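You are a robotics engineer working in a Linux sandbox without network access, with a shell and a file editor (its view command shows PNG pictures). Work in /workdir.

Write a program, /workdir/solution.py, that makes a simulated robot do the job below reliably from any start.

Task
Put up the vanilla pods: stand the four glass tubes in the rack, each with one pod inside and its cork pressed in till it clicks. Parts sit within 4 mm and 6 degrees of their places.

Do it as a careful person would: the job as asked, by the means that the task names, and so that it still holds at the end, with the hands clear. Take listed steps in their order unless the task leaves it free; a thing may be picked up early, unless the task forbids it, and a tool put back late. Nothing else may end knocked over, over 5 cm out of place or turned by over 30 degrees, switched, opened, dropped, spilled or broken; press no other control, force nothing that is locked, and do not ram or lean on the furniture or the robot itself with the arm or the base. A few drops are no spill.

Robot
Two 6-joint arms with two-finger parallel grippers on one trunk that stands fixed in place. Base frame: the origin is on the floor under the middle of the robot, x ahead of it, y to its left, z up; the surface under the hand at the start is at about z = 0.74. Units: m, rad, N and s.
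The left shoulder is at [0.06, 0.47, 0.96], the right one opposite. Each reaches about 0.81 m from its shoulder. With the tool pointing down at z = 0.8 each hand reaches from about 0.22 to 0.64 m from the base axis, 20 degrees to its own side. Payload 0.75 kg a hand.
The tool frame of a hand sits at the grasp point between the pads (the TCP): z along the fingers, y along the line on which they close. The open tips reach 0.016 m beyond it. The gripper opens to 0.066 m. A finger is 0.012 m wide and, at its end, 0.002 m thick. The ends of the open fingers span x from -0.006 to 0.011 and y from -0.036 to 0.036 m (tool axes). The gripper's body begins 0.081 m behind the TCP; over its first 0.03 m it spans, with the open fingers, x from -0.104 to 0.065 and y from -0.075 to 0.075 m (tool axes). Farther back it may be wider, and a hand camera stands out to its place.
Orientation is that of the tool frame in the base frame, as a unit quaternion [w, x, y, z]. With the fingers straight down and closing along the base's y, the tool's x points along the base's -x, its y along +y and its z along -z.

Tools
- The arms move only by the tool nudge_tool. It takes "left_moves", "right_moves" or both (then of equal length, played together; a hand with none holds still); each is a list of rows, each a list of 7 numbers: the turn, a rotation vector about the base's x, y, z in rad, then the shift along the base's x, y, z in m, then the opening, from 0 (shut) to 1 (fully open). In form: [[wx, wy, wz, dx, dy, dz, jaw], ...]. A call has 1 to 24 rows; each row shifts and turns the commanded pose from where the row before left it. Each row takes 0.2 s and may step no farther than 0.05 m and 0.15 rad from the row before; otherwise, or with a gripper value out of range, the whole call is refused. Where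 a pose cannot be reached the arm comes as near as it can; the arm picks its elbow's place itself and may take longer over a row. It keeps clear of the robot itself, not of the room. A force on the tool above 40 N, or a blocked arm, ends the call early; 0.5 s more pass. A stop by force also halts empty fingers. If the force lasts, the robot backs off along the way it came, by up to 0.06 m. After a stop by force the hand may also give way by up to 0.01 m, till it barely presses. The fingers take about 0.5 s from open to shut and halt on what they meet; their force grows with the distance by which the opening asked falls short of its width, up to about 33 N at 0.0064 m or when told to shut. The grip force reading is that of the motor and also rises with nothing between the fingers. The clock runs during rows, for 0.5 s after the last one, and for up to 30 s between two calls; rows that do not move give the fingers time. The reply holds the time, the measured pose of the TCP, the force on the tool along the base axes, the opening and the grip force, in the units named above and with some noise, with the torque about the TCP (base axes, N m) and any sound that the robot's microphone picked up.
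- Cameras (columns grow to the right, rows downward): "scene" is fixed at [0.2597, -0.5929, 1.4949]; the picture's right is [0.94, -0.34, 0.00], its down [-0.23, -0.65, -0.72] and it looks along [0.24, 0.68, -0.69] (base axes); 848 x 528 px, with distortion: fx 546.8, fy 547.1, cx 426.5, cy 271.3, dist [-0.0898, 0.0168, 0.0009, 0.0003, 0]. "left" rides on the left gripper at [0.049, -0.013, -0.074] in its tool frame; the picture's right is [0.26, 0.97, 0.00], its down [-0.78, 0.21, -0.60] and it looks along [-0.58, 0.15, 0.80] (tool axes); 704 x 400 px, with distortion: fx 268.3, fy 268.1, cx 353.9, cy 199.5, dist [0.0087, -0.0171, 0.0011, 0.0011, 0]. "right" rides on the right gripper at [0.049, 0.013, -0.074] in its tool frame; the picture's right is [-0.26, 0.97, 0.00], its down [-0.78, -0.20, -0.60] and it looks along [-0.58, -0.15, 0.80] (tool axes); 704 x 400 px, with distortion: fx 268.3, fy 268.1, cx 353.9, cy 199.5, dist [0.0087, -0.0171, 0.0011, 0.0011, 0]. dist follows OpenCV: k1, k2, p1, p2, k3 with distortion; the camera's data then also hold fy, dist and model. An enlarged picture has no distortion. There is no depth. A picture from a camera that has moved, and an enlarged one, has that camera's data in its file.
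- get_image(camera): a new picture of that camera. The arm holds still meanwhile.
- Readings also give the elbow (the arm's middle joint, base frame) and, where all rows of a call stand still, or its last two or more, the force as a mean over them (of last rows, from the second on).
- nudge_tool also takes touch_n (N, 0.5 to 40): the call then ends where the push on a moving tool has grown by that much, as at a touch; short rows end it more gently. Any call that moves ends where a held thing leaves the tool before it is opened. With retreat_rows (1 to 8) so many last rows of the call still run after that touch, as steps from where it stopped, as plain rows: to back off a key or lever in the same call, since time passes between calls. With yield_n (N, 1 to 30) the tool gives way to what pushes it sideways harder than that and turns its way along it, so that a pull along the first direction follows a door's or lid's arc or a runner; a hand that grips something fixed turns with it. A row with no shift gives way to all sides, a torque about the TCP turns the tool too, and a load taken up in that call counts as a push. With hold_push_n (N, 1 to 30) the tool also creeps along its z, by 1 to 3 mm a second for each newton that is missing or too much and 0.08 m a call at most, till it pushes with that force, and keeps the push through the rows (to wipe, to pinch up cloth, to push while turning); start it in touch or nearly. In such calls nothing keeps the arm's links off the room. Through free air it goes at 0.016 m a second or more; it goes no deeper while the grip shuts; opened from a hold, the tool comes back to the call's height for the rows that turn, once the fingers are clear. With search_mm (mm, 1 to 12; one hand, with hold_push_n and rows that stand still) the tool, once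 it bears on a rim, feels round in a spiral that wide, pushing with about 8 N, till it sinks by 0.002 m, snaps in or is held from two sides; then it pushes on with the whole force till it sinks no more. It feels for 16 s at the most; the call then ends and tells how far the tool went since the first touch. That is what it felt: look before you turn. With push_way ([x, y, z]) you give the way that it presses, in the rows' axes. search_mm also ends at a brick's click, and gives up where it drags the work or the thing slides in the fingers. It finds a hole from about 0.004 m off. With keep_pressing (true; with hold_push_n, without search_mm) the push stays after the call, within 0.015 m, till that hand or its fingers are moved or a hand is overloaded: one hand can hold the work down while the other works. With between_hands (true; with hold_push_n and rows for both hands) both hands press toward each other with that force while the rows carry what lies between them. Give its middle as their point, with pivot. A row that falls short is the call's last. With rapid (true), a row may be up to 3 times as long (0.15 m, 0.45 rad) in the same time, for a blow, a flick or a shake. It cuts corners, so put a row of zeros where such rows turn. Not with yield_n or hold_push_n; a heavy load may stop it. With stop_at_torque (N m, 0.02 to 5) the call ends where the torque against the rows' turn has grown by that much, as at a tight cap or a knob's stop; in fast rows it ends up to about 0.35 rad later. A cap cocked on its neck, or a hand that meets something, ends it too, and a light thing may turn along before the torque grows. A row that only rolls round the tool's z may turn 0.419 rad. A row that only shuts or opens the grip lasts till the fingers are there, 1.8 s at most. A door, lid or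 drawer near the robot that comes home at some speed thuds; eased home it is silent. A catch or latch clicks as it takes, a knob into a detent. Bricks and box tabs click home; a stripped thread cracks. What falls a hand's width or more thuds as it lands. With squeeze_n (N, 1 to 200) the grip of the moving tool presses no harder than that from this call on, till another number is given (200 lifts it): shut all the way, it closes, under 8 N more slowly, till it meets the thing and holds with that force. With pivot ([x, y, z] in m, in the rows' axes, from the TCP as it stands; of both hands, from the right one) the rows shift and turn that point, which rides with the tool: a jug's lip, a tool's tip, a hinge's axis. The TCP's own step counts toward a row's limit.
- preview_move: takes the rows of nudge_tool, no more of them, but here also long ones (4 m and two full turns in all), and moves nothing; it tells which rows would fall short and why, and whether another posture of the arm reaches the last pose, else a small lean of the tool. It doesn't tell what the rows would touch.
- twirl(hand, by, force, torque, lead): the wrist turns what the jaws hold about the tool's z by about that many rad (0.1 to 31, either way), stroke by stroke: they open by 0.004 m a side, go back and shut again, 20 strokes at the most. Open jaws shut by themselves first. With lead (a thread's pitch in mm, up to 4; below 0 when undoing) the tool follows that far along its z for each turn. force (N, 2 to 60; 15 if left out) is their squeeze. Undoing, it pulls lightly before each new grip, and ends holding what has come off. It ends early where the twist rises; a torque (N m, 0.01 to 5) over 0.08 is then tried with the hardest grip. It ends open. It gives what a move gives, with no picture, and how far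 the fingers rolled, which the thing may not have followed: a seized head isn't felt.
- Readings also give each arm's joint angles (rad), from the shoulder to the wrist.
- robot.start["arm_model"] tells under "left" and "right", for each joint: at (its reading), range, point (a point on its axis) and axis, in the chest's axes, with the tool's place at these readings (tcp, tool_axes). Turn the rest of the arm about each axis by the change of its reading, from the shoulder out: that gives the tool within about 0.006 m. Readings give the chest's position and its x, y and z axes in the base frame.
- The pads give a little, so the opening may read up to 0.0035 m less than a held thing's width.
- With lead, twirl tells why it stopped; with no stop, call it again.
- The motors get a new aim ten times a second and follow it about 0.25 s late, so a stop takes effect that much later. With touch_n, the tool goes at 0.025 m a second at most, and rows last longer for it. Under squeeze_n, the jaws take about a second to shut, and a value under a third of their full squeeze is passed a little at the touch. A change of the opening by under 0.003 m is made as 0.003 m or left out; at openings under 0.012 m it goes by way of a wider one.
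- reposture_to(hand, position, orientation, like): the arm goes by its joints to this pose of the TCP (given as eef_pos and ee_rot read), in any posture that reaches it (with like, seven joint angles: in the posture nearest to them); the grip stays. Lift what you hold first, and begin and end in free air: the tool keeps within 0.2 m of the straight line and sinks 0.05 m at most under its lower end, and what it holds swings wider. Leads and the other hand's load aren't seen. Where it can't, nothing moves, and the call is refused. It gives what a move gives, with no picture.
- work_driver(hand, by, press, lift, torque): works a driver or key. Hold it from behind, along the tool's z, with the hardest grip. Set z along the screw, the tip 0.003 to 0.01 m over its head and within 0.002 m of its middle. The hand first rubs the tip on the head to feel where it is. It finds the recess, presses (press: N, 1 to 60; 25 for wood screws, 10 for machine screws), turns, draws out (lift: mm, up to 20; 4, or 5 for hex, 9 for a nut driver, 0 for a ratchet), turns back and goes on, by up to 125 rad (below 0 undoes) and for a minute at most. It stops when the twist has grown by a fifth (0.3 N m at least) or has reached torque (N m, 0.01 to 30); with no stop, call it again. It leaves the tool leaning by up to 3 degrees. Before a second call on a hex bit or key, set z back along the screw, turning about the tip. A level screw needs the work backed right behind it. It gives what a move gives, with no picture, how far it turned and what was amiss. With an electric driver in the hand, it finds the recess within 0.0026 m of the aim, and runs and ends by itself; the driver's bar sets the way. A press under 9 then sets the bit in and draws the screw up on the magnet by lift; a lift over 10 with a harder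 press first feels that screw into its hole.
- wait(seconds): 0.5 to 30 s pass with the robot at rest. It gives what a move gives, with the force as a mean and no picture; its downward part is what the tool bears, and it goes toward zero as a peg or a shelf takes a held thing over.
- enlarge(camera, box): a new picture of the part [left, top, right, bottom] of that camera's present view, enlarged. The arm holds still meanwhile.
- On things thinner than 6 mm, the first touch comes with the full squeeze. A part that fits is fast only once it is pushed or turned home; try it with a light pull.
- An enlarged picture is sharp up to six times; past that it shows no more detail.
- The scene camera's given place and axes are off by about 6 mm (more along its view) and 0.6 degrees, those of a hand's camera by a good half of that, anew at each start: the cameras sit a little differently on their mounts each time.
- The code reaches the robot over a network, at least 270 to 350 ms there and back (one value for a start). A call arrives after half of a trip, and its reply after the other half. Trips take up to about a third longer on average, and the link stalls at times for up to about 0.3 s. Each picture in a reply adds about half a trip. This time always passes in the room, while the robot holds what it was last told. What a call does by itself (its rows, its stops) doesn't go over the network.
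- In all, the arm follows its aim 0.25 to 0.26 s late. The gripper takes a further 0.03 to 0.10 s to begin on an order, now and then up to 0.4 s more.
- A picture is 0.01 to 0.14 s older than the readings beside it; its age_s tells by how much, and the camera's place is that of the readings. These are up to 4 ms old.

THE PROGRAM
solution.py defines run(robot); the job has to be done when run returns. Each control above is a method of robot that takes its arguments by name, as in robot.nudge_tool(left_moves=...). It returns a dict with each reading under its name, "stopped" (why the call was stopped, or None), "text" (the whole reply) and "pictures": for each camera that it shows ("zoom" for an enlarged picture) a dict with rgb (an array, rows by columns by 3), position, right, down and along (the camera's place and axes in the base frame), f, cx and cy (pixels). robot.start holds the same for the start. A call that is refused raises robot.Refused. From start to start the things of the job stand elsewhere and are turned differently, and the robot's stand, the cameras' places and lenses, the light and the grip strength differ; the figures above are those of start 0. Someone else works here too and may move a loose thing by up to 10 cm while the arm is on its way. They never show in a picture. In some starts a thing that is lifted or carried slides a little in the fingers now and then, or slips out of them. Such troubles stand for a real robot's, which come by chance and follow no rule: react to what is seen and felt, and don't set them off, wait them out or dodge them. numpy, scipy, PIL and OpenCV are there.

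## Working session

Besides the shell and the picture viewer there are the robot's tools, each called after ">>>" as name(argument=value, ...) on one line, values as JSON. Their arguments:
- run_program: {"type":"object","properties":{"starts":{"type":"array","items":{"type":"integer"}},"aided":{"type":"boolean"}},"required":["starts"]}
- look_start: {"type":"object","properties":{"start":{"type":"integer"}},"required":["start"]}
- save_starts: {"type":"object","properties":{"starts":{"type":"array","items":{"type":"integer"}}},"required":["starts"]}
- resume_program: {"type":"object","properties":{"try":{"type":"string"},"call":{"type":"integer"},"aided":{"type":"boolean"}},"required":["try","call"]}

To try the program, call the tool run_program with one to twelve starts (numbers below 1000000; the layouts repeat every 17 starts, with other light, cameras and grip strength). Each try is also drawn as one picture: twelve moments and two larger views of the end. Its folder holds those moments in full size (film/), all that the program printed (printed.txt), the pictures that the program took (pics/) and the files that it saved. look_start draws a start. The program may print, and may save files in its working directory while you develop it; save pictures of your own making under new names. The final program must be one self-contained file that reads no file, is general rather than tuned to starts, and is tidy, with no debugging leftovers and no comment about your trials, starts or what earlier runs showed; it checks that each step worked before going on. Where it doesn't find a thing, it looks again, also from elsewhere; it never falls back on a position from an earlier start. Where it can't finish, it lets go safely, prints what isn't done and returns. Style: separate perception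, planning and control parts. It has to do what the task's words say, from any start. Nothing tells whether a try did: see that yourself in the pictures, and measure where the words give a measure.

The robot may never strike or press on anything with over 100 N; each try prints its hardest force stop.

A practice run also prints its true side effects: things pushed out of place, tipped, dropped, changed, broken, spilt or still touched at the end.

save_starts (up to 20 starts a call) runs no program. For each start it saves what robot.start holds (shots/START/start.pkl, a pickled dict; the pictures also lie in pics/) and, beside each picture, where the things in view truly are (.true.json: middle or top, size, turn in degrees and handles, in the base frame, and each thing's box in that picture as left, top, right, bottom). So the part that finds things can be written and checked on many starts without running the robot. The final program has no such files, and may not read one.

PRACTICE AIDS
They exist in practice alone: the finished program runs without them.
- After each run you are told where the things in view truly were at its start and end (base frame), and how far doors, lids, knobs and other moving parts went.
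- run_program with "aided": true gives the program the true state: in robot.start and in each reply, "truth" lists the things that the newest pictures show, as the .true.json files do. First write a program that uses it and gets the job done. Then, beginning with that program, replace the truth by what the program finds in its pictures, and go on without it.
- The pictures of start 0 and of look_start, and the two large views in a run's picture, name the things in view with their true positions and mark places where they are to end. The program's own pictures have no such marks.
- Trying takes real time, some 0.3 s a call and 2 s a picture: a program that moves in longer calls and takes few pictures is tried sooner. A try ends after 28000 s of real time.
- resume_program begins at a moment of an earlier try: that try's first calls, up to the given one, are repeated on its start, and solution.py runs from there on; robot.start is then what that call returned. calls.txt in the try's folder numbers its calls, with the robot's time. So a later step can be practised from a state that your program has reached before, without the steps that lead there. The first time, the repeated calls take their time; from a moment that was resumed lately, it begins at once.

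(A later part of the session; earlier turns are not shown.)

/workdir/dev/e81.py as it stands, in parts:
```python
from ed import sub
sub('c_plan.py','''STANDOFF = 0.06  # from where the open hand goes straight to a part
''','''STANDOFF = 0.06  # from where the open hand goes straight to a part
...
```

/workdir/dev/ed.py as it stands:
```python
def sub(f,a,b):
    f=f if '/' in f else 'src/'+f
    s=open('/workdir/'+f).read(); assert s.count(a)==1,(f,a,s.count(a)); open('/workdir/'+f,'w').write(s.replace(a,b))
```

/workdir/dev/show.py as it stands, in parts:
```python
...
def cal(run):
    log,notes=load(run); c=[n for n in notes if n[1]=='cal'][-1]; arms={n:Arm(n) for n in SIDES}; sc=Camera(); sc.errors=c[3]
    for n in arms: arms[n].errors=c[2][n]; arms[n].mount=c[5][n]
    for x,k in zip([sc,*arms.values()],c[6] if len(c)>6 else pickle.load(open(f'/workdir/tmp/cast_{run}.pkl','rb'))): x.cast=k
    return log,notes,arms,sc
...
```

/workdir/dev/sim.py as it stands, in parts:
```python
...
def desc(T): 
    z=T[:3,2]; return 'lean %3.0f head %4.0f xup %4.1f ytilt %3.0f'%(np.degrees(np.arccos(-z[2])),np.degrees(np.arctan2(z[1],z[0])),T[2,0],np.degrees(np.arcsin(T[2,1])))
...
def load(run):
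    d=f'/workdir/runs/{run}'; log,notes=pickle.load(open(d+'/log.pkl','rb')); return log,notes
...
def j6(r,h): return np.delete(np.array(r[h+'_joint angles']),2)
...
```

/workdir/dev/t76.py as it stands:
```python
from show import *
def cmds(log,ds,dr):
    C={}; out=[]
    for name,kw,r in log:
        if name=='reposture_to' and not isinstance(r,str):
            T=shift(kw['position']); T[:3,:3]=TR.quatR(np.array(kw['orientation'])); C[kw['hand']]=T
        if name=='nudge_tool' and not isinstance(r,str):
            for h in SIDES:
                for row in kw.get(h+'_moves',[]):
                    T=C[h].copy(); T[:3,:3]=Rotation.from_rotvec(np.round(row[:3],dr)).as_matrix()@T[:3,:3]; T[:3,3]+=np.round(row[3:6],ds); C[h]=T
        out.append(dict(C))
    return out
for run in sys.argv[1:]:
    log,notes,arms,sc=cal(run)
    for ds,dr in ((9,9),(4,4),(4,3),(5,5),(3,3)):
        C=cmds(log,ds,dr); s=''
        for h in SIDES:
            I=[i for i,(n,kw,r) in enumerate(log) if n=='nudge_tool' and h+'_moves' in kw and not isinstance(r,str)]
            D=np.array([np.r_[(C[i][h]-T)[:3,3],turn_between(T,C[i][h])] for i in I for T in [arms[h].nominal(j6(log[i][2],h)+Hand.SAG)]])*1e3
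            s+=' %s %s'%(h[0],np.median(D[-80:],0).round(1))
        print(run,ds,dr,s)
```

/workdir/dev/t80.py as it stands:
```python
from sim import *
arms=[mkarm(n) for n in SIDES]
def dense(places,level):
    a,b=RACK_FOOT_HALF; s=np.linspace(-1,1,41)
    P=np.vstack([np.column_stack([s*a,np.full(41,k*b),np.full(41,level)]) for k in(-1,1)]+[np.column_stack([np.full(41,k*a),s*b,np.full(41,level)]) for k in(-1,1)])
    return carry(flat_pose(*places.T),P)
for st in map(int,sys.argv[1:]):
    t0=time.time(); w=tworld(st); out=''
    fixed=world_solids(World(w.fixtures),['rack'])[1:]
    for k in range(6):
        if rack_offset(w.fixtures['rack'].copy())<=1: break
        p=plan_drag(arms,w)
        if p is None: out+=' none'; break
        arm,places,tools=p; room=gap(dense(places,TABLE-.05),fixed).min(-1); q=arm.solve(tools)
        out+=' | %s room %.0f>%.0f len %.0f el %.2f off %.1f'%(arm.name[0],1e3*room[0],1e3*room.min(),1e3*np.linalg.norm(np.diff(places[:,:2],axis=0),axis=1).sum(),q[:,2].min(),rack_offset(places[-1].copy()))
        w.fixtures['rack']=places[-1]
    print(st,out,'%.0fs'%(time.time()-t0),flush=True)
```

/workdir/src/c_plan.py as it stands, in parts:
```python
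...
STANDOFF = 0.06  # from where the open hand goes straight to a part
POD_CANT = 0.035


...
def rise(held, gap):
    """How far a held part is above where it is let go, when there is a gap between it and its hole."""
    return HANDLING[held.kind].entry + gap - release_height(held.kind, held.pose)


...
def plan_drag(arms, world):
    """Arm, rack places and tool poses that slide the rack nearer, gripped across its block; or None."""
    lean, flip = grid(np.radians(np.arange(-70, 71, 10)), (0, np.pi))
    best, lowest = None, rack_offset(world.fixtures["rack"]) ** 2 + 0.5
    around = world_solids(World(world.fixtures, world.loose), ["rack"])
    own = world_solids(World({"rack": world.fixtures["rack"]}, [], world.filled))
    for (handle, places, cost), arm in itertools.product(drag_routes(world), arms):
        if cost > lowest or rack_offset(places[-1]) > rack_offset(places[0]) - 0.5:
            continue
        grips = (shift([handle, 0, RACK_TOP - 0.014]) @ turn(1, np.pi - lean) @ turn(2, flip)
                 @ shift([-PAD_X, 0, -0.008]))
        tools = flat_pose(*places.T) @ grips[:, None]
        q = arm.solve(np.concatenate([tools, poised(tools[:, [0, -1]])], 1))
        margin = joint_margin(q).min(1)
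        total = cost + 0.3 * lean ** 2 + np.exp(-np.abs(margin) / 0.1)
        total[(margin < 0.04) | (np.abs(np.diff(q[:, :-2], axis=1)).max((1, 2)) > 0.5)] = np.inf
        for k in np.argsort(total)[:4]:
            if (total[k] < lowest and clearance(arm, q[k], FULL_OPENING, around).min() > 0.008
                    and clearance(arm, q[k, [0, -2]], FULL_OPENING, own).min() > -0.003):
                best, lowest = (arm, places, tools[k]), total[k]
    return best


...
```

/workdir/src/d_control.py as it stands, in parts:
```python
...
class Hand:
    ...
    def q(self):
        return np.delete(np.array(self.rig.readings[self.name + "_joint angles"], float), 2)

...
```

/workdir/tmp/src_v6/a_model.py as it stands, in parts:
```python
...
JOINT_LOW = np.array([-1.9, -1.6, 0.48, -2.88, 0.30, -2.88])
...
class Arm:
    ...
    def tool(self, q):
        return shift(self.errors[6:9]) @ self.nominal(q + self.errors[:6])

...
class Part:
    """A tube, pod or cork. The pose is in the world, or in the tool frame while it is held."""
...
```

>>> run_program(starts=[65,57,42,35,38], aided=true)

```text
start 65: the program ran to its end; ended at 1687 s after 698 calls; force stops 0; side effects: none; picture: runs/023_start65/film.png
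truly, at the start (base frame, m): tube rack middle [0.547, 0.227, 0.769], turned -167.0 degrees; glass tube middle [0.605, 0.54, 0.767], turned 88.0 degrees; glass tube middle [0.603, 0.483, 0.767], turned 88.0 degrees; glass tube middle [0.6, 0.42, 0.767], turned 88.0 degrees; glass tube middle [0.598, 0.36, 0.767], turned 88.0 degrees; whole vanilla pod middle [0.569, -0.011, 0.764], turned 98.0 degrees; whole vanilla pod middle [0.576, -0.063, 0.764], turned 98.0 degrees; whole vanilla pod middle [0.584, -0.114, 0.764], turned 98.0 degrees; whole vanilla pod middle [0.591, -0.166, 0.764], turned 98.0 degrees; cork middle [0.493, 0.092, 0.754], turned -59.0 degrees; cork middle [0.658, -0.216, 0.752], turned -129.0 degrees; cork middle [0.476, -0.109, 0.762], turned -157.0 degrees; cork middle [0.468, -0.184, 0.763], turned -82.0 degrees; tube board middle [0.601, 0.452, 0.751], turned -92.0 degrees; pod board middle [0.546, -0.094, 0.753], turned -82.0 degrees
truly, at the end (base frame, m): tube rack middle [0.386, 0.079, 0.769], turned -174.0 degrees; glass tube middle [0.36, 0.076, 0.84], turned 1.0 degrees; glass tube middle [0.463, 0.087, 0.84], turned -24.0 degrees; glass tube middle [0.411, 0.081, 0.84], turned 4.0 degrees; glass tube middle [0.308, 0.071, 0.84], turned 3.0 degrees; whole vanilla pod middle [0.304, 0.071, 0.83], turned 148.0 degrees; whole vanilla pod middle [0.357, 0.077, 0.83], turned 147.0 degrees; whole vanilla pod middle [0.407, 0.079, 0.83], turned 155.0 degrees; whole vanilla pod middle [0.46, 0.084, 0.83], turned -179.0 degrees; cork middle [0.308, 0.071, 0.924], turned -2.0 degrees; cork middle [0.36, 0.076, 0.924], turned 21.0 degrees; cork middle [0.463, 0.087, 0.924], turned 164.0 degrees; cork middle [0.411, 0.081, 0.924], turned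 1.0 degrees
All four tubes stand in the rack, each with a pod inside and its cork clicked in.

start 57: the program ran to its end; ended at 1817 s after 710 calls; force stops 1, the hardest at 40 N; side effects: none; picture: runs/023_start57/film.png
truly, at the start (base frame, m): tube rack middle [0.563, 0.07, 0.769], turned 32.0 degrees; glass tube middle [0.591, 0.448, 0.767], turned 82.0 degrees; glass tube middle [0.583, 0.392, 0.767], turned 82.0 degrees; glass tube middle [0.573, 0.329, 0.767], turned 82.0 degrees; glass tube middle [0.565, 0.27, 0.767], turned 82.0 degrees; whole vanilla pod middle [0.603, -0.121, 0.764], turned 90.0 degrees; whole vanilla pod middle [0.603, -0.173, 0.764], turned 90.0 degrees; whole vanilla pod middle [0.603, -0.225, 0.764], turned 90.0 degrees; whole vanilla pod middle [0.603, -0.277, 0.764], turned 90.0 degrees; cork middle [0.433, -0.145, 0.753], turned -5.0 degrees; cork middle [0.478, -0.174, 0.763], turned -90.0 degrees; cork middle [0.674, -0.32, 0.753], turned -54.0 degrees; cork middle [0.377, -0.297, 0.753], turned 62.0 degrees; pod board middle [0.568, -0.2, 0.753], turned -90.0 degrees
truly, at the end (base frame, m): tube rack middle [0.398, 0.022, 0.769], turned -7.0 degrees; glass tube middle [0.424, 0.019, 0.84], turned 6.0 degrees; glass tube middle [0.476, 0.012, 0.84], turned -2.0 degrees; glass tube middle [0.372, 0.025, 0.84], turned -6.0 degrees; glass tube middle [0.321, 0.031, 0.84], turned -8.0 degrees; whole vanilla pod middle [0.316, 0.031, 0.83], turned 156.0 degrees; whole vanilla pod middle [0.369, 0.022, 0.83], turned 180.0 degrees; whole vanilla pod middle [0.472, 0.011, 0.83], turned 165.0 degrees; whole vanilla pod middle [0.421, 0.018, 0.829], turned -176.0 degrees; cork middle [0.424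, 0.019, 0.924], turned 47.0 degrees; cork middle [0.476, 0.012, 0.924], turned -15.0 degrees; cork middle [0.372, 0.025, 0.924], turned -92.0 degrees; cork middle [0.321, 0.031, 0.924], turned -147.0 degrees
Setback: the right arm stopped: stopped in row 4 (right hand): the force on the tool passed its limit at 40 N (the readings are from after the stop); the commanded pose is now the measured one.
Setback: the cork is not where it was seen.
All four tubes stand in the rack, each with a pod inside and its cork clicked in.

start 42: the program ran to its end; ended at 2230 s after 848 calls; force stops 0; side effects: none; picture: runs/023_start42/film.png
truly, at the start (base frame, m): tube rack middle [0.579, 0.098, 0.769], turned -31.0 degrees; glass tube middle [0.57, 0.44, 0.767], turned 84.0 degrees; glass tube middle [0.564, 0.384, 0.767], turned 84.0 degrees; glass tube middle [0.557, 0.32, 0.767], turned 84.0 degrees; glass tube middle [0.55, 0.261, 0.767], turned 84.0 degrees; whole vanilla pod middle [0.604, -0.102, 0.764], turned 91.0 degrees; whole vanilla pod middle [0.605, -0.154, 0.764], turned 91.0 degrees; whole vanilla pod middle [0.606, -0.206, 0.764], turned 91.0 degrees; whole vanilla pod middle [0.607, -0.258, 0.764], turned 91.0 degrees; cork middle [0.411, -0.092, 0.754], turned 110.0 degrees; cork middle [0.607, -0.345, 0.753], turned -132.0 degrees; cork middle [0.481, -0.18, 0.762], turned 114.0 degrees; cork middle [0.506, -0.258, 0.762], turned 135.0 degrees; pod board middle [0.571, -0.182, 0.753], turned -89.0 degrees; tube board middle [0.56, 0.352, 0.751], turned -96.0 degrees
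truly, at the end (base frame, m): tube rack middle [0.396, 0.036, 0.769], turned -10.0 degrees; glass tube middle [0.473, 0.022, 0.84], turned 10.0 degrees; glass tube middle [0.421, 0.032, 0.84], turned -16.0 degrees; glass tube middle [0.37, 0.041, 0.84], turned -6.0 degrees; glass tube middle [0.319, 0.05, 0.84], turned -9.0 degrees; whole vanilla pod middle [0.315, 0.049, 0.83], turned -169.0 degrees; whole vanilla pod middle [0.367, 0.042, 0.83], turned 142.0 degrees; whole vanilla pod middle [0.42, 0.034, 0.829], turned 147.0 degrees; whole vanilla pod middle [0.469, 0.021, 0.83], turned -180.0 degrees; cork middle [0.37, 0.041, 0.924], turned -151.0 degrees; cork middle [0.319, 0.05, 0.924], turned -134.0 degrees; cork middle [0.421, 0.032, 0.924], turned 76.0 degrees; cork middle [0.473, 0.022, 0.924], turned -165.0 degrees; tube board middle [0.56, 0.35, 0.751], turned -96.0 degrees
Setback: the pod cannot be put in as it is held.
Setback: the fingers did not get hold.
Setback: the right arm stopped: stopped in row 3 (right hand): the held thing left the tool; the commanded pose is now the measured one.
All four tubes stand in the rack, each with a pod inside and its cork clicked in.

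start 35: the program ran to its end; ended at 1782 s after 696 calls; force stops 0; side effects: none; picture: runs/023_start35/film.png
truly, at the start (base frame, m): tube rack middle [0.557, 0.077, 0.769], turned -141.0 degrees; glass tube middle [0.578, 0.442, 0.767], turned 86.0 degrees; glass tube middle [0.574, 0.386, 0.767], turned 86.0 degrees; glass tube middle [0.569, 0.323, 0.767], turned 86.0 degrees; glass tube middle [0.564, 0.263, 0.767], turned 86.0 degrees; whole vanilla pod middle [0.603, -0.121, 0.764], turned 90.0 degrees; whole vanilla pod middle [0.603, -0.173, 0.764], turned 90.0 degrees; whole vanilla pod middle [0.603, -0.225, 0.764], turned 90.0 degrees; whole vanilla pod middle [0.603, -0.277, 0.764], turned 90.0 degrees; cork middle [0.501, -0.047, 0.753], turned -90.0 degrees; cork middle [0.477, -0.254, 0.762], turned -15.0 degrees; cork middle [0.581, -0.321, 0.753], turned 97.0 degrees; cork middle [0.452, -0.32, 0.753], turned -175.0 degrees; pod board middle [0.568, -0.2, 0.753], turned -90.0 degrees
truly, at the end (base frame, m): tube rack middle [0.386, 0.046, 0.769], turned 168.0 degrees; glass tube middle [0.462, 0.029, 0.84], turned 15.0 degrees; glass tube middle [0.411, 0.04, 0.84], turned -18.0 degrees; glass tube middle [0.36, 0.051, 0.84], turned -8.0 degrees; glass tube middle [0.309, 0.062, 0.84], turned -10.0 degrees; whole vanilla pod middle [0.305, 0.06, 0.83], turned 173.0 degrees; whole vanilla pod middle [0.357, 0.053, 0.83], turned 174.0 degrees; whole vanilla pod middle [0.408, 0.041, 0.829], turned 174.0 degrees; whole vanilla pod middle [0.458, 0.028, 0.83], turned 175.0 degrees; cork middle [0.309, 0.062, 0.924], turned -175.0 degrees; cork middle [0.36, 0.051, 0.924], turned -60.0 degrees; cork middle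 [0.411, 0.04, 0.924], turned 69.0 degrees; cork middle [0.462, 0.029, 0.924], turned 163.0 degrees
Setback: the cork is not where it was seen.
All four tubes stand in the rack, each with a pod inside and its cork clicked in.

start 38: the program ran to its end; ended at 1638 s after 640 calls; force stops 0; side effects: none; picture: runs/023_start38/film.png
truly, at the start (base frame, m): tube rack middle [0.541, 0.018, 0.769], turned -153.0 degrees; glass tube middle [0.562, 0.449, 0.767], turned 102.0 degrees; glass tube middle [0.573, 0.393, 0.767], turned 102.0 degrees; glass tube middle [0.587, 0.331, 0.767], turned 102.0 degrees; glass tube middle [0.599, 0.273, 0.767], turned 102.0 degrees; whole vanilla pod middle [0.603, -0.121, 0.764], turned 90.0 degrees; whole vanilla pod middle [0.603, -0.173, 0.764], turned 90.0 degrees; whole vanilla pod middle [0.603, -0.225, 0.764], turned 90.0 degrees; whole vanilla pod middle [0.603, -0.277, 0.764], turned 90.0 degrees; cork middle [0.508, -0.175, 0.762], turned 0.0 degrees; cork middle [0.626, -0.365, 0.753], turned -139.0 degrees; cork middle [0.46, -0.208, 0.762], turned -124.0 degrees; cork middle [0.45, -0.105, 0.762], turned -178.0 degrees; pod board middle [0.568, -0.2, 0.753], turned -90.0 degrees
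truly, at the end (base frame, m): tube rack middle [0.402, 0.022, 0.769], turned 168.0 degrees; glass tube middle [0.477, 0.006, 0.84], turned 14.0 degrees; glass tube middle [0.427, 0.017, 0.84], turned -13.0 degrees; glass tube middle [0.376, 0.027, 0.84], turned -1.0 degrees; glass tube middle [0.326, 0.038, 0.84], turned 3.0 degrees; whole vanilla pod middle [0.322, 0.037, 0.83], turned -179.0 degrees; whole vanilla pod middle [0.374, 0.026, 0.83], turned 176.0 degrees; whole vanilla pod middle [0.427, 0.019, 0.829], turned 130.0 degrees; whole vanilla pod middle [0.473, 0.005, 0.83], turned -179.0 degrees; cork middle [0.427, 0.017, 0.924], turned 81.0 degrees; cork middle [0.326, 0.038, 0.924], turned -146.0 degrees; cork middle [0.376, 0.027, 0.924], turned -170.0 degrees; cork middle [0.477, 0.006, 0.924], turned -125.0 degrees
All four tubes stand in the rack, each with a pod inside and its cork clicked in.
```

```bash
cd /workdir/dev; python t74.py 023_start{65,57,42,35,38} > /tmp/a.txt; grep -h cant ../runs/023_start{65,57,42,35,38}/spy.txt | head -40 | tr '\n' ';'; echo; cut -c4- /tmp/a.txt; python t76.py 023_start65 023_start35 | grep ' 4 4'
```

```text
149   cant 0.05;189   cant 0.04;227   cant 0.03;265   cant 0.02;333   cant 0.05;365   cant 0.04;405   cant 0.03;439   cant 0.02;498   cant 0.05;532   cant 0.04;566   cant 0.03;595   cant 0.02;137   cant 0.05;177   cant 0.04;208   cant 0.03;236   cant 0.02;289   cant 0.05;331   cant 0.04;370   cant 0.03;406   cant 0.02;485   cant 0.05;514   cant 0.04;541   cant 0.03;600   cant 0.02;118   cant 0.05;153   cant 0.04;191   cant 0.03;226   cant 0.02;279   cant 0.05;306   cant 0.04;349   cant 0.03;382   cant 0.02;525   cant 0.02;570   cant 0.05;600   cant 0.04;628   cant 0.03;735   cant 0.02;109   cant 0.05;146   cant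 0.04;176   cant 0.03;
_start65 347 belly -175 yaw -179 off dir -135 size 4.2 tilt 4 foot,top along yaw [-6.9 -0.3] drop 108 y.tool 0.96
_start65 390 belly  157 yaw  155 off dir -153 size 4.5 tilt 4 foot,top along yaw [-5.6 -0. ] drop 108 y.tool -0.98
_start65 424 belly  143 yaw  147 off dir  162 size 3.2 tilt 6 foot,top along yaw [-2.8  0.7] drop 135 y.tool -0.80
_start65 459 belly  154 yaw  148 off dir  180 size 4.0 tilt 4 foot,top along yaw [-2.6  0.2] drop 134 y.tool -0.84
_start57 316 belly  160 yaw  165 off dir -166 size 4.1 tilt 4 foot,top along yaw [-7.3 -1.1] drop 101 y.tool -1.00
_start57 355 belly -171 yaw -176 off dir -162 size 3.2 tilt 6 foot,top along yaw [-4.2  0.3] drop 98 y.tool 1.00
_start57 391 belly -178 yaw  180 off dir -135 size 4.2 tilt 5 foot,top along yaw [-4.4 -0.8] drop 108 y.tool -1.00
_start57 425 belly  158 yaw  156 off dir  180 size 5.0 tilt 4 foot,top along yaw [-1.9  0.6] drop 108 y.tool -0.88
_start42 294 belly -173 yaw -180 off dir -166 size 4.1 tilt 5 foot,top along yaw [-4.8  0.3] drop 102 y.tool 0.99
_start42 325 belly  147 yaw  147 off dir  117 size 2.2 tilt 7 foot,top along yaw [-5.4 -0. ] drop 110 y.tool -0.93
_start42 366 belly  136 yaw  142 off dir  162 size 3.2 tilt 6 foot,top along yaw [-5.5 -1.5] drop 111 y.tool -0.81
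_start42 538 belly -174 yaw -169 off dir -166 size 4.1 tilt 5 foot,top along yaw [-2.2 -0.8] drop 102 y.tool 0.99
_start35 285 belly -178 yaw  175 off dir -166 size 4.1 tilt 4 foot,top along yaw [-7.9 -1.3] drop 104 y.tool 0.99
_start35 317 belly  174 yaw  174 off dir  162 size 3.2 tilt 6 foot,top along yaw [-4.2  1. ] drop 107 y.tool -1.00
_start35 352 belly  175 yaw  174 off dir  146 size 3.6 tilt 5 foot,top along yaw [-2.9  0.9] drop 111 y.tool -1.00
_start35 388 belly  148 yaw  173 off dir -153 size 4.5 tilt 4 foot,top along yaw [-2.4  0.1] drop 108 y.tool -0.79
_start38 277 belly -168 yaw -179 off dir -166 size 4.1 tilt 4 foot,top along yaw [-7.  -0.5] drop 106 y.tool -0.86
_start38 316 belly  116 yaw  130 off dir   90 size 2.0 tilt 7 foot,top along yaw [-7.3 -2.3] drop 106 y.tool -0.63
_start38 346 belly  173 yaw  176 off dir -153 size 2.2 tilt 6 foot,top along yaw [-4.8 -1.1] drop 112 y.tool -0.99
_start38 381 belly -180 yaw -179 off dir -166 size 4.1 tilt 4 foot,top along yaw [-1.8  1. ] drop 132 y.tool -1.00
023_start65 4 4  l [-0.5  0.6 -2.6  4.1  5.4 -0.1] r [ 0.3  0.2 -0.7  0.6 -1.3 -1.9]
023_start35 4 4  l [ 0.2  0.7 -2.7  3.4  2.9  3.3] r [ 0.5 -0.2 -1.9  0.1 -0.3  0.9]
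```

View /workdir/start0/pics/000_scene.png

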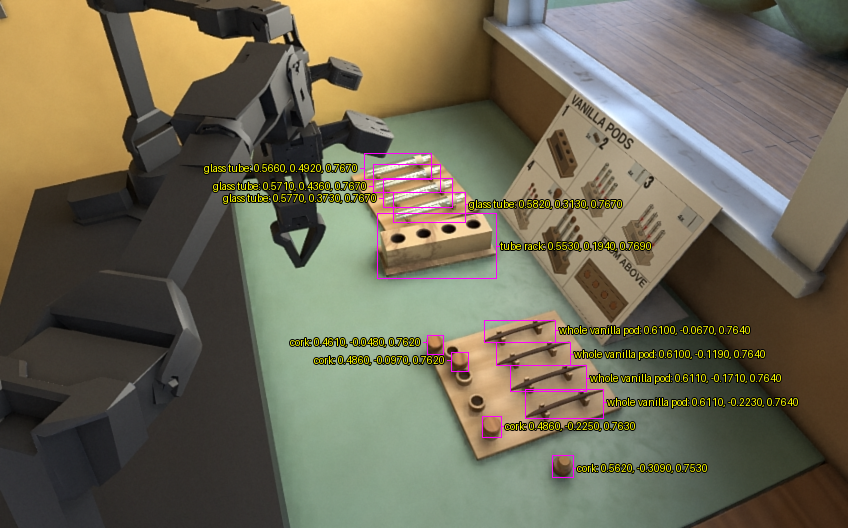

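```bash
cd /workdir; ls start0 start0/pics shots/1 shots/1/pics; python - <<'EOF'
import json,glob
for f in glob.glob('/workdir/shots/1/pics/*scene*.true.json'):
    T=json.load(open(f)); T=T if isinstance(T,list) else T.get('things',T)
    seen=set()
    for t in T:
        if t['name'] not in seen: seen.add(t['name']); print(t)
EOF
sed -n 1,40p runs/023_start57/spy.txt | cut -c1-200
```

```text
shots/1:
pics
start.pkl

shots/1/pics:
000_left.json
000_left.png
000_left.true.json
000_right.json
000_right.png
000_right.true.json
000_scene.json
000_scene.png
000_scene.true.json

start0:
pics

start0/pics:
000_left.json
000_left.png
000_right.json
000_right.png
000_scene.json
000_scene.png
{'name': 'tube rack', 'centre': [0.557, 0.077, 0.769], 'size': [0.23, 0.09, 0.058], 'yaw': -141.0, 'tilt': 0, 'foot_top_z': [0.74, 0.798], 'box': [393, 161, 449, 233]}
{'name': 'glass tube', 'centre': [0.578, 0.442, 0.767], 'size': [0.024, 0.024, 0.165], 'yaw': 86.0, 'tilt': 90, 'foot_top_z': [0.753, 0.781], 'box': [345, 119, 394, 139]}
{'name': 'whole vanilla pod', 'centre': [0.603, -0.121, 0.764], 'size': [0.009, 0.005, 0.136], 'yaw': 90.0, 'tilt': 90, 'foot_top_z': [0.761, 0.767], 'box': [455, 223, 498, 244]}
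{'name': 'cork', 'centre': [0.501, -0.047, 0.753], 'size': [0.028, 0.028, 0.026], 'yaw': -90.0, 'tilt': 180, 'foot_top_z': [0.74, 0.766], 'box': [424, 227, 434, 240]}
0 calibrate t=0 cpu=1
60   calibrate True [3.6 -0.1]
60 survey t=151 cpu=7
63   rack [0.1 -0.0 -0.3]
69   world rack [0.567 0.067 0.547] [0.1 0.3] |||
69     tube 0.53 err[-0.1 0.1 0.0] tilt 90/90; 0.52 err[0.7 0.6 -0.1] tilt 90/90; 0.50 err[-0.2 0.3 0.0] tilt 90/90; 0.50 err[-0.2 -0.1 0.0] tilt 90/90
69     pod 0.85 err[-0.3 -1.0 0.6] tilt 89/90; 0.85 err[0.2 -1.1 0.3] tilt 89/90; 0.82 err[-0.4 -1.5 0.9] tilt 89/90; 0.81 err[-1.0 -1.1 0.4] tilt 90/90
69     cork 0.64 err[-0.6 -0.0 0.7] tilt 1/0; 0.63 err[-0.2 0.0 0.6] tilt 0/0; 0.61 err[0.5 -0.5 0.5] tilt 179/180; 0.60 err[0.9 0.6 -1.4] tilt 1/0
69 draw_rack t=157 cpu=26
73   rack [-0.5 0.1 -3.0]
79     stopped in row 4 (right hand): the force on the tool passed its limit at 40 N (the readings are from [-1.  1.  0.] [-17. -23.   1.]
83 SETBACK in draw_rack the right arm stopped: stopped in row 4 (right hand): the force on the tool passed its limit at 40 N (the readings are from after the stop); the commanded pose is now the measu
83 survey t=209 cpu=27
86   moved rack [0.005 0.003 0.02 ]
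87   rack [0.7 -2.0 4.9]
93   world rack [0.562 0.061 0.532] [0.6 -0.5] |||
93     tube 0.53 err[-0.1 0.1 -0.0] tilt 90/90; 0.52 err[0.7 0.6 -0.2] tilt 90/90; 0.51 err[-0.1 -0.1 -0.0] tilt 90/90; 0.50 err[-0.2 0.4 0.1] tilt 90/90
93     pod 0.85 err[-0.1 -1.0 0.5] tilt 89/90; 0.85 err[0.2 -1.2 0.4] tilt 89/90; 0.83 err[-0.1 -1.3 0.5] tilt 89/90; 0.81 err[-0.7 -1.1 0.6] tilt 90/90
93     cork 0.63 err[-0.0 -0.3 0.6] tilt 1/0; 0.61 err[-0.4 -0.3 0.5] tilt 0/0; 0.60 err[1.0 0.6 -1.4] tilt 1/0; 0.59 err[0.4 -0.6 0.7] tilt 179/180
93 draw_rack t=218 cpu=48
97   rack [-0.0 0.3 -3.2]
119 survey t=299 cpu=50
122   moved rack [-0.005 -0.003 -0.081]
123   rack [0.7 -0.6 26.4]
129   world rack [ 0.402  0.019 -0.122] [0.7 -0.5] |||
129     tube 0.53 err[-0.0 0.1 -0.0] tilt 90/90; 0.53 err[0.6 0.5 -0.1] tilt 90/90; 0.50 err[-0.1 0.4 -0.1] tilt 90/90; 0.48 err[-0.2 -0.1 0.0] tilt 90/90
129     pod 0.86 err[0.0 -1.0 0.5] tilt 89/90; 0.82 err[-0.3 -1.3 0.5] tilt 89/90; 0.81 err[-0.0 -1.2 0.3] tilt 89/90; 0.81 err[-0.7 -1.1 0.5] tilt 90/90
129     cork 0.65 err[0.1 0.1 0.5] tilt 2/0; 0.63 err[-0.5 -0.2 0.5] tilt 0/0; 0.61 err[0.8 0.6 -1.1] tilt 2/0; 0.61 err[0.5 -0.5 0.6] tilt 179/180
129 fetch tube 3 t=308 cpu=70
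129   chose left [588.8 388.9 766.9] lean 0 angle 90
132   near tube 0.46 moved 0.8 err[-0.1 0.2 0.1] tilt 90/90
137   width 22.5
137   cant 0.05
137 put_in left 3 t=352 cpu=73
145    reg right True [0.1 -0.2 -0.1] head 63
149    reg right True [-0.1 0.3 -0.7] head 140
150    reg scene True [0.2 0.4 -0.6] head 51
150   held tube 0.39 foot moved [-0.3 0.8 1.2] err[0.5 0.3 -0.8] tilt 0/0 
161   lower True [0.1 1.0 0.9]
166     hole 3 tube 0.43 cork 0.02 shadow ['r 0.06']
```

```bash
cd /workdir/dev; cat > t82.py <<'EOF'
from show import *
run=sys.argv[1]; log,notes,arms,sc=cal(run); h=sys.argv[2]
for i in range(int(sys.argv[3]),int(sys.argv[4])):
    n,kw,r=log[i]
    if n=='enlarge' or isinstance(r,str): continue
    T=arms[h].tool(j6(r,h)); rows=np.array(kw.get(h+'_moves',[[0]*7]))
    print(i,n[:5],len(rows),(1e3*rows[:,3:6].sum(0)).round(1),'pos',(1e3*T[:3,3]).round(1),desc(T),'q',j6(r,h).round(2),'F',np.round(r[h+'_ft_force']),'M',np.round(r[h+'_moment'],1),'w %.1f'%(1e3*r[h+'_gripper_width']))
EOF
python t82.py 023_start57 right 70 84; python t82.py 023_start57 right 94 119
```

```text
70 nudge 19 [370.8 252.9 -27.1] pos [ 570.4 -363.  1010.2] lean  25 head   -2 xup -0.4 ytilt  -2 q [ 0.25  0.28  1.42 -0.12  1.02  0.28] F [-13.  -3.  -3.] M [ 0.1  0.3 -0. ] w 65.9
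71 nudge 19 [ -72.7  388.7 -161.9] pos [498.8  25.  839.9] lean  29 head   31 xup -0.5 ytilt  -0 q [ 0.9   0.94  0.87 -0.2   0.86  0.46] F [-12. -14.  -1.] M [ 0.3 -0.2  0. ] w 65.9
74 nudge 6 [  8.2   5.8 -25.5] pos [508.6  30.1 814.3] lean  30 head   31 xup -0.5 ytilt   0 q [ 0.89  1.02  0.81 -0.2   0.83  0.47] F [ 5.  5. -0.] M [-0.1  0.   0. ] w 65.9
75 nudge 4 [-0.3  0.7  2.5] pos [506.9  30.8 815.9] lean  29 head   32 xup -0.5 ytilt   0 q [ 0.89  1.02  0.8  -0.19  0.85  0.45] F [-4. -3.  0.] M [-0.1 -0.  -0. ] w 65.9
76 nudge 4 [0.5 0.3 1.7] pos [507.9  31.3 819.6] lean  29 head   31 xup -0.5 ytilt   0 q [ 0.89  1.02  0.79 -0.19  0.86  0.45] F [1. 0. 1.] M [-0.2  0.2 -0.1] w 65.9
77 nudge 7 [  6.7   4.2 -26.9] pos [514.7  35.  793.5] lean  30 head   31 xup -0.5 ytilt   0 q [ 0.88  1.09  0.74 -0.2   0.82  0.46] F [ 7.  9. -0.] M [-0.1  0.2 -0.1] w 65.9
78 nudge 4 [0. 0. 0.] pos [515.1  35.3 793.5] lean  30 head   31 xup -0.5 ytilt  -0 q [ 0.88  1.09  0.74 -0.2   0.82  0.46] F [ 0. -0.  0.] M [0.7 0.  0.4] w 59.9
79 nudge 6 [-11.8  -5.3   1.6] pos [508.5  30.7 793.6] lean  31 head   30 xup -0.5 ytilt  -0 q [ 0.89  1.05  0.84 -0.24  0.77  0.52] F [-17. -23.   1.] M [ 0.8 -0.2  0.4] w 59.9
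80 repos 1 [0. 0. 0.] pos [508.5  30.5 792.9] lean  31 head   30 xup -0.5 ytilt  -0 q [ 0.89  1.05  0.83 -0.24  0.77  0.52] F [-2. -4.  1.] M [0.4 0.3 0.2] w 59.9
81 nudge 1 [0. 0. 0.] pos [508.5  30.5 792.9] lean  31 head   30 xup -0.5 ytilt  -0 q [ 0.89  1.05  0.83 -0.24  0.77  0.52] F [-3. -3.  1.] M [0.5 0.3 0.3] w 59.9
82 nudge 2 [0. 0. 0.] pos [508.1  29.6 792.7] lean  30 head   29 xup -0.5 ytilt  -1 q [ 0.89  1.05  0.83 -0.24  0.78  0.52] F [-12. -15.   1.] M [ 0.2 -0.   0. ] w 65.9
83 nudge 8 [-15.4  -9.4  56.6] pos [494.1  22.6 844.8] lean  30 head   30 xup -0.5 ytilt  -1 q [ 0.9   0.91  0.93 -0.23  0.83  0.5 ] F [14. 18. -3.] M [-0.3  0.1 -0. ] w 65.9
94 nudge 19 [365.5 254.7 -29.1] pos [ 565.7 -361.  1013.1] lean  26 head   -3 xup -0.4 ytilt  -2 q [ 0.26  0.26  1.46 -0.14  0.99  0.31] F [-13.  -3.  -4.] M [-0.   0.3 -0. ] w 65.9
95 nudge 19 [ -74.3  384.2 -163.9] pos [492.6  23.2 843. ] lean  29 head   30 xup -0.5 ytilt  -0 q [ 0.9   0.91  0.93 -0.22  0.83  0.5 ] F [2. 3. 0.] M [-0.2  0.1 -0. ] w 65.9
98 nudge 6 [  8.7   4.5 -27.1] pos [501.8  25.  816.2] lean  30 head   30 xup -0.5 ytilt  -0 q [ 0.9   0.98  0.89 -0.23  0.8   0.5 ] F [-12. -15.   0.] M [ 0.3 -0.1  0. ] w 65.9
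99 nudge 4 [0.2 1.  1.7] pos [501.9  26.1 817. ] lean  30 head   30 xup -0.5 ytilt  -0 q [ 0.9   0.98  0.88 -0.22  0.8   0.5 ] F [ -9. -13.  -0.] M [-0.  -0.1  0. ] w 65.9
100 nudge 4 [0.3 0.4 1.2] pos [502.2  26.1 817.7] lean  30 head   30 xup -0.5 ytilt  -0 q [ 0.9   0.98  0.88 -0.22  0.81  0.5 ] F [-3. -5.  0.] M [-0.2  0.  -0. ] w 65.9
101 nudge 7 [  6.7   4.3 -26. ] pos [508.3  29.6 790.8] lean  30 head   30 xup -0.5 ytilt   0 q [ 0.89  1.06  0.82 -0.22  0.79  0.5 ] F [-14. -16.   2.] M [ 0.2 -0.2  0.1] w 65.9
102 nudge 4 [ 0.1  0.1 -0.2] pos [508.6  32.5 793. ] lean  30 head   32 xup -0.5 ytilt   0 q [ 0.89  1.06  0.82 -0.21  0.78  0.49] F [6. 7. 1.] M [-0.2  0.2 -0. ] w 65.9
103 nudge 4 [-0.1 -1.  -0.2] pos [508.3  30.5 793.2] lean  30 head   31 xup -0.5 ytilt   0 q [ 0.89  1.06  0.81 -0.22  0.8   0.5 ] F [-14. -17.   2.] M [ 0.2 -0.1  0. ] w 65.9
104 nudge 4 [0. 0. 0.] pos [508.6  30.1 792.8] lean  30 head   30 xup -0.5 ytilt   0 q [ 0.89  1.06  0.82 -0.22  0.79  0.5 ] F [4. 5. 4.] M [0.3 0.5 0.3] w 59.9
105 nudge 6 [-11.7  -5.    1.2] pos [502.6  24.8 792.5] lean  31 head   29 xup -0.5 ytilt  -0 q [ 0.9   1.01  0.91 -0.27  0.74  0.56] F [19. 23. -5.] M [-0.3 -0.1  0.1] w 59.9
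106 nudge 6 [-15.5  -1.8  -1.1] pos [492.7  19.6 792.6] lean  31 head   26 xup -0.5 ytilt  -1 q [ 0.92  0.98  0.98 -0.33  0.73  0.67] F [15. 14. -0.] M [0.1 0.1 0.2] w 59.9
107 nudge 6 [-18.6   0.8  -1.3] pos [480.   15.7 793.5] lean  31 head   22 xup -0.5 ytilt  -1 q [ 0.94  0.94  1.05 -0.39  0.72  0.79] F [ 6. -0.  1.] M [ 0.7 -0.4  0.6] w 59.9
108 nudge 6 [-20.    2.1  -1. ] pos [466.6  11.7 793.7] lean  31 head   19 xup -0.5 ytilt  -1 q [ 0.96  0.91  1.1  -0.44  0.73  0.9 ] F [ 3. -5. -0.] M [ 0.6 -0.4  0.5] w 59.9
109 nudge 7 [-21.9   3.8  -0.7] pos [454.2  10.8 794. ] lean  31 head   17 xup -0.5 ytilt  -0 q [ 0.99  0.89  1.14 -0.48  0.74  1.  ] F [ 8. -0.  0.] M [ 0.1 -0.2  0.4] w 59.9
110 nudge 7 [-23.2   4.1  -1.2] pos [437.6  11.8 794. ] lean  30 head   13 xup -0.5 ytilt  -0 q [ 1.02  0.88  1.17 -0.52  0.78  1.12] F [ 8. -4. -1.] M [ 0.7 -0.5  0.6] w 59.9
111 nudge 7 [-22.    3.2  -0.8] pos [421.2  12.9 793.8] lean  31 head   10 xup -0.5 ytilt  -0 q [ 1.06  0.87  1.19 -0.55  0.81  1.22] F [18. 12. -1.] M [-0.4  0.2 -0.2] w 59.9
112 nudge 7 [-16.4   0.6  -0.1] pos [404.9  15.4 794. ] lean  30 head    7 xup -0.5 ytilt  -0 q [ 1.09  0.87  1.2  -0.56  0.85  1.32] F [18. 14. -0.] M [-0.7  0.2 -0.2] w 59.9
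113 nudge 7 [-16.8   1.   -0.3] pos [386.1  17.4 794.1] lean  30 head    2 xup -0.5 ytilt  -0 q [ 1.13  0.87  1.2  -0.58  0.91  1.42] F [11.  0.  1.] M [-0.3  0.3 -0.2] w 59.9
114 nudge 6 [-18.3   2.9   0.5] pos [372.5  19.5 794.1] lean  30 head   -0 xup -0.5 ytilt  -0 q [ 1.16  0.87  1.19 -0.58  0.95  1.48] F [ 9. -7. -1.] M [ 0.6 -0.2  0.6] w 59.9
115 nudge 7 [-18.5   3.   -0.2] pos [356.3  23.5 794.9] lean  30 head   -4 xup -0.5 ytilt  -0 q [ 1.2   0.88  1.16 -0.58  1.01  1.57] F [15. 10. -0.] M [-0.5  0.3 -0.2] w 59.9
116 nudge 7 [-19.    3.6   0. ] pos [338.1  27.5 794.1] lean  30 head   -8 xup -0.5 ytilt  -0 q [ 1.23  0.9   1.13 -0.57  1.08  1.64] F [  9. -10.  -0.] M [ 0.4 -0.1  0.4] w 59.9
117 nudge 2 [ 48.9 -21.4   1.7] pos [338.1  27.5 794.1] lean  30 head   -8 xup -0.5 ytilt  -0 q [ 1.23  0.9   1.13 -0.57  1.08  1.64] F [ -3. -12.   0.] M [ 0.5 -0.2  0.3] w 59.9
118 nudge 2 [0. 0. 0.] pos [338.4  27.4 794.3] lean  30 head   -8 xup -0.5 ytilt  -0 q [ 1.23  0.9   1.13 -0.57  1.08  1.65] F [1. 5. 1.] M [-0.2  0.1 -0.2] w 65.9
```

```bash
cd /workdir/dev; cat > e82.py <<'EOF'
from ed import sub
sub('c_plan.py','''        total = cost + 0.3 * lean ** 2 + np.exp(-np.abs(margin) / 0.1)
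''','''        stretch = np.exp(-np.abs(q[..., 2].min(1) - JOINT_LOW[2]) / 0.2)  # it makes the joints' friction read as force
        total = cost + 0.3 * lean ** 2 + np.exp(-np.abs(margin) / 0.1) + 1.5 * stretch
''')
sub('c_plan.py','POD_CANT = 0.035\n','POD_CANT = 0.024\n')
EOF
python e82.py; sed -i "s/out+=' | %s room/out+=' | %s '%desc(tools[0])[:8]+'%s room/" t80.py; (python t80.py 0 1 2 3 4 5 6 7 8 > /tmp/a.txt &  python t80.py 9 10 11 12 13 14 15 16 > /tmp/b.txt; wait); cat /tmp/a.txt /tmp/b.txt; grep -n -B6 -A3 SETBACK ../runs/023_start{42,35,57}/spy.txt | cut -c18-210
```

```text
0  | lean  20 l room 26>17 len 235 el 1.33 off 0.5 3s
1  | lean  30 r room 41>41 len 177 el 0.78 off 0.3 3s
2  | lean  30 l room 42>42 len 172 el 0.98 off 0.2 3s
3  | lean  40 r room 24>6 len 164 el 0.86 off 3.0 | lean  10 l room 33>33 len 92 el 1.19 off 0.1 6s
4  | lean  30 r room 16>15 len 156 el 1.11 off 0.3 3s
5  | lean  30 r room 45>45 len 154 el 1.01 off 0.4 3s
6  | lean  40 r room 46>39 len 181 el 0.86 off 0.4 3s
7  | lean  30 l room 7>7 len 228 el 1.03 off 0.1 3s
8  | lean  30 l room 29>19 len 207 el 1.15 off 0.3 1s
9  | lean  20 l room 36>16 len 239 el 0.74 off 0.5 3s
10  | lean  30 l room 31>31 len 216 el 1.11 off 0.1 3s
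11  | lean  20 l room 30>30 len 153 el 1.22 off 0.2 3s
12  | lean  20 l room 34>22 len 145 el 0.91 off 0.4 3s
13  | lean  30 l room 28>28 len 203 el 1.06 off 0.5 3s
14  | lean  10 l room 46>21 len 228 el 1.36 off 1.6 none 5s
15  | lean  40 r room 40>40 len 168 el 0.91 off 0.4 3s
16  | lean  30 r room 38>38 len 187 el 1.04 off 0.3 3s
42/spy.txt-117-382   cant 0.02
42/spy.txt-118-382 put_in right 0 t=917 cpu=114
42/spy.txt-119-392    reg left True [0.4 -1.1 -0.4] head -136
42/spy.txt-120-396    reg left True [1.4 -1.0 0.5] head -45
42/spy.txt-121-397    reg scene False [0.6 -2.6 -0.6] head 63
42/spy.txt-122-397   held pod 0.37 foot moved [0.3 -0.9 0.4] err[0.7 -0.5 -1.6] tilt 0/0 tube off [-0.1 -0.3 0.0]
42/spy.txt:123:397 SETBACK in put_in the pod cannot be put in as it is held
42/spy.txt-124-397 survey t=957 cpu=117
42/spy.txt-125-403   rack [-0.0 -0.0 -0.0]
42/spy.txt-126-417     hole 0 tube 0.51 cork 0.01 shadow ['s 0.06', 's 0.06', 's 0.06', 'l -0.01', 'l -0.06']

42/spy.txt-139-442   world rack [ 0.403  0.038 -0.177] [-0.4 -0.3] t|tp|tp|tp
42/spy.txt-140-442     pod 0.45 err[4.3 1.6 0.3] tilt 90/90
42/spy.txt-141-442     cork 0.52 err[0.7 0.7 -0.5] tilt 1/3; 0.47 err[0.4 1.4 -0.1] tilt 180/180; 0.45 err[0.3 0.7 -0.8] tilt 90/90; 0.40 err[0.1 0.4 -0.1] tilt 2/4
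42/spy.txt-142-442 fetch pod 0 t=1081 cpu=181
42/spy.txt-143-442   chose right [343.5 -156.9 743.3] lean 0 angle 90
42/spy.txt-144-445   near pod 0.82 moved 4.9 err[0.7 0.9 -0.2] tilt 90/90
42/spy.txt:145:451 SETBACK in fetch the fingers did not get hold
42/spy.txt-146-451 survey t=1131 cpu=184
42/spy.txt-147-455   rack [-0.0 0.0 -0.2]
42/spy.txt-148-468     hole 0 tube 0.51 cork 0.00 shadow ['s 0.07', 's 0.06', 's 0.06', 'l -0.01', 'l -0.06']

42/spy.txt-154-468     cork 0.47 err[1.0 -0.1 -0.6] tilt 1/3; 0.47 err[0.2 0.3 -0.7] tilt 90/90; 0.47 err[0.2 1.3 0.2] tilt 180/180; 0.44 err[0.4 0.1 0.2] tilt 2/4
42/spy.txt-155-468 fetch pod 0 t=1164 cpu=217
42/spy.txt-156-468 search pod t=1164 cpu=217
42/spy.txt-157-476   chose right [268.3 -195.3 742.2] lean 15 angle 105
42/spy.txt-158-479   near pod 0.73 moved 2.5 err[0.3 1.4 0.3] tilt 89/90
42/spy.txt-159-487     stopped in row 3 (right hand): the held thing left the tool; the commanded pose is now the measured  [-0. -1. -1.] [1. 1. 0.]
42/spy.txt:160:490 SETBACK in fetch the right arm stopped: stopped in row 3 (right hand): the held thing left the tool; the commanded pose is now the measured one
42/spy.txt-161-490 survey t=1246 cpu=223
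42/spy.txt-162-493   rack [-0.0 -0.0 -0.2]
42/spy.txt-163-506     hole 0 tube 0.52 cork 0.00 shadow ['s 0.06', 's 0.07', 's 0.06', 'l -0.01', 'l -0.06']

35/spy.txt-181-545     hole 3 tube 0.39 cork 0.46 shadow ['l 0.36', 'l 0.34']
35/spy.txt-182-545   world rack [ 0.387  0.045 -0.21 ] [-0.0 0.5] tp|tpc|tpc|tpc
35/spy.txt-183-545     cork 0.41 err[142.4 57.6 20.1] tilt 159/90
35/spy.txt-184-545 fetch cork 0 t=1370 cpu=232
35/spy.txt-185-545   chose right [473.2 -109.3 774.1] lean 45 angle 114
35/spy.txt-186-548   near cork None
35/spy.txt:187:548 SETBACK in fetch the cork is not where it was seen
35/spy.txt-188-548 survey t=1406 cpu=245
35/spy.txt-189-551   rack [-0.0 -0.0 -0.0]
35/spy.txt-190-566     hole 0 tube 0.49 cork 0.00 shadow ['l 0.42', 'l 0.64']

57/spy.txt-6-69     tube 0.53 err[-0.1 0.1 0.0] tilt 90/90; 0.52 err[0.7 0.6 -0.1] tilt 90/90; 0.50 err[-0.2 0.3 0.0] tilt 90/90; 0.50 err[-0.2 -0.1 0.0] tilt 90/90
57/spy.txt-7-69     pod 0.85 err[-0.3 -1.0 0.6] tilt 89/90; 0.85 err[0.2 -1.1 0.3] tilt 89/90; 0.82 err[-0.4 -1.5 0.9] tilt 89/90; 0.81 err[-1.0 -1.1 0.4] tilt 90/90
57/spy.txt-8-69     cork 0.64 err[-0.6 -0.0 0.7] tilt 1/0; 0.63 err[-0.2 0.0 0.6] tilt 0/0; 0.61 err[0.5 -0.5 0.5] tilt 179/180; 0.60 err[0.9 0.6 -1.4] tilt 1/0
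57/spy.txt-9-69 draw_rack t=157 cpu=26
57/spy.txt-10-73   rack [-0.5 0.1 -3.0]
57/spy.txt-11-79     stopped in row 4 (right hand): the force on the tool passed its limit at 40 N (the readings are from [-1.  1.  0.] [-17. -23.   1.]
57/spy.txt:12:83 SETBACK in draw_rack the right arm stopped: stopped in row 4 (right hand): the force on the tool passed its limit at 40 N (the readings are from after the stop); the commanded 
57/spy.txt-13-83 survey t=209 cpu=27
57/spy.txt-14-86   moved rack [0.005 0.003 0.02 ]
57/spy.txt-15-87   rack [0.7 -2.0 4.9]

57/spy.txt-148-449   world rack [ 0.402  0.019 -0.121] [0.5 -0.8] tp|tp|tp|tp
57/spy.txt-149-449     cork 0.63 err[0.2 0.1 0.0] tilt 1/0; 0.61 err[-0.3 -0.2 0.4] tilt 0/0; 0.57 err[0.8 0.3 -0.8] tilt 1/0; 0.49 err[0.8 -0.4 -0.4] tilt 180/180
57/spy.txt-150-449 fetch cork 3 t=1110 cpu=180
57/spy.txt-151-449   chose right [436.0 -147.5 753.0] lean 41 angle 42
57/spy.txt-152-453   near cork 0.46 moved 34.8 err[1.4 0.4 8.8] tilt 178/0
57/spy.txt-153-457   near cork None
57/spy.txt:154:457 SETBACK in fetch the cork is not where it was seen
57/spy.txt-155-457 survey t=1166 cpu=193
57/spy.txt-156-461   rack [-0.0 -0.0 -0.1]
57/spy.txt-157-475     hole 0 tube 0.44 cork 0.01 shadow ['l 0.42', 'l 0.20']
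```

```bash
cd /workdir/dev; cat t68.py | head -20; cat > t83.py <<'EOF'
from show import *
for run in sys.argv[1:]:
    log,notes,arms,sc=cal(run)
    for n in notes:
        if n[1]=='see' and n[2]=='refit_held' and n[4] is not None and n[4][1]=='pod':
            before=n[3][1]; after=n[4]
            print(run,n[0],'rise %.1f -> %.1f'%tuple(1e3*rise(Part('pod',p[2]),0) for p in (before,after)))
EOF
python t83.py 023_start42 022_start60 022_start65; grep -h "cannot be put" ../runs/022_start6{0,5}/spy.txt
```

```text
from show import *
def state(run,c,name):
    log,notes,arms,sc=cal(run); n=[n for n in notes if n[1]=='state' and n[0]==c and n[2]==name][0]
    w=unplain(n[3],run,log,arms,sc); H=[unplain(h,run,log,arms,sc) for h in n[4]]; return w,H,n[5],list(arms.values()),sc
if __name__=='__main__':
    w,H,Q,A,sc=state(sys.argv[1],int(sys.argv[2]),'put_in'); hole=int(sys.argv[3]); k=0 if H[0] else 1; held=H[k]; arm=A[k]; wa=A[1-k]; S=world_solids(w)
    place=best_places(arm,w,held.kind,hole,held.pose[None],S)[0][0]; print(desc(place),place[:3,3])
    hover, entry = lifted(place, rise(held, HOVER)), HANDLING[held.kind].entry - LENGTH[held.kind] / 2
    points = w.column(hole, np.r_[entry - 0.03 * (held.kind != "tube"), entry + 0.004, entry + HOVER + np.linspace(0, 0.8, 4) * LENGTH[held.kind]])
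    busy = [solid for tool in (hover, place, withdrawn(place)) for solid in arm_solids(arm, arm.solve(tool), 0.04)]
    P=plan_views(wa,Q[1-k],points,S+arm_solids(arm,Q[k],.03)+busy,.4,np.random.default_rng(0)); S2=S+arm_solids(arm,arm.solve(hover),.028)
    for q in P:
        e=(wa.tool(q)@wa.mount)[:3,3]; d=points.mean(0)-e; t0=time.time()
        print(np.degrees(q).round(),'head %.0f dist %.2f slope %.0f'%(np.degrees(np.arctan2(d[1],d[0])),np.linalg.norm(d),np.degrees(np.arcsin(-unit(d)[2]))),'room',clearance(wa,q,0,S2).round(3),'path',(lambda p:p and len(p))(plan_path(wa,P[0],q,0,S2)),'%.1fs'%(time.time()-t0))
023_start42 288 rise 58.5 -> 55.7
023_start42 317 rise 52.6 -> 50.6
023_start42 361 rise 50.7 -> 49.8
023_start42 397 rise 27.7 -> 27.0
023_start42 533 rise 58.5 -> 58.7
022_start60 285 rise 54.7 -> 53.5
022_start60 326 rise 50.7 -> 52.0
022_start60 365 rise 50.7 -> 49.1
022_start60 400 rise 27.7 -> 24.7
022_start60 468 rise 91.2 -> 79.5
022_start60 477 rise 79.5 -> 91.5
022_start60 484 rise 91.5 -> 91.7
022_start65 369 rise 58.5 -> 59.9
022_start65 407 rise 56.5 -> 55.8
022_start65 540 rise 50.7 -> 46.3
022_start65 580 rise 27.7 -> 26.6
022_start65 655 rise 91.4 -> 88.4
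400 SETBACK in put_in the pod cannot be put in as it is held
580 SETBACK in put_in the pod cannot be put in as it is held
```

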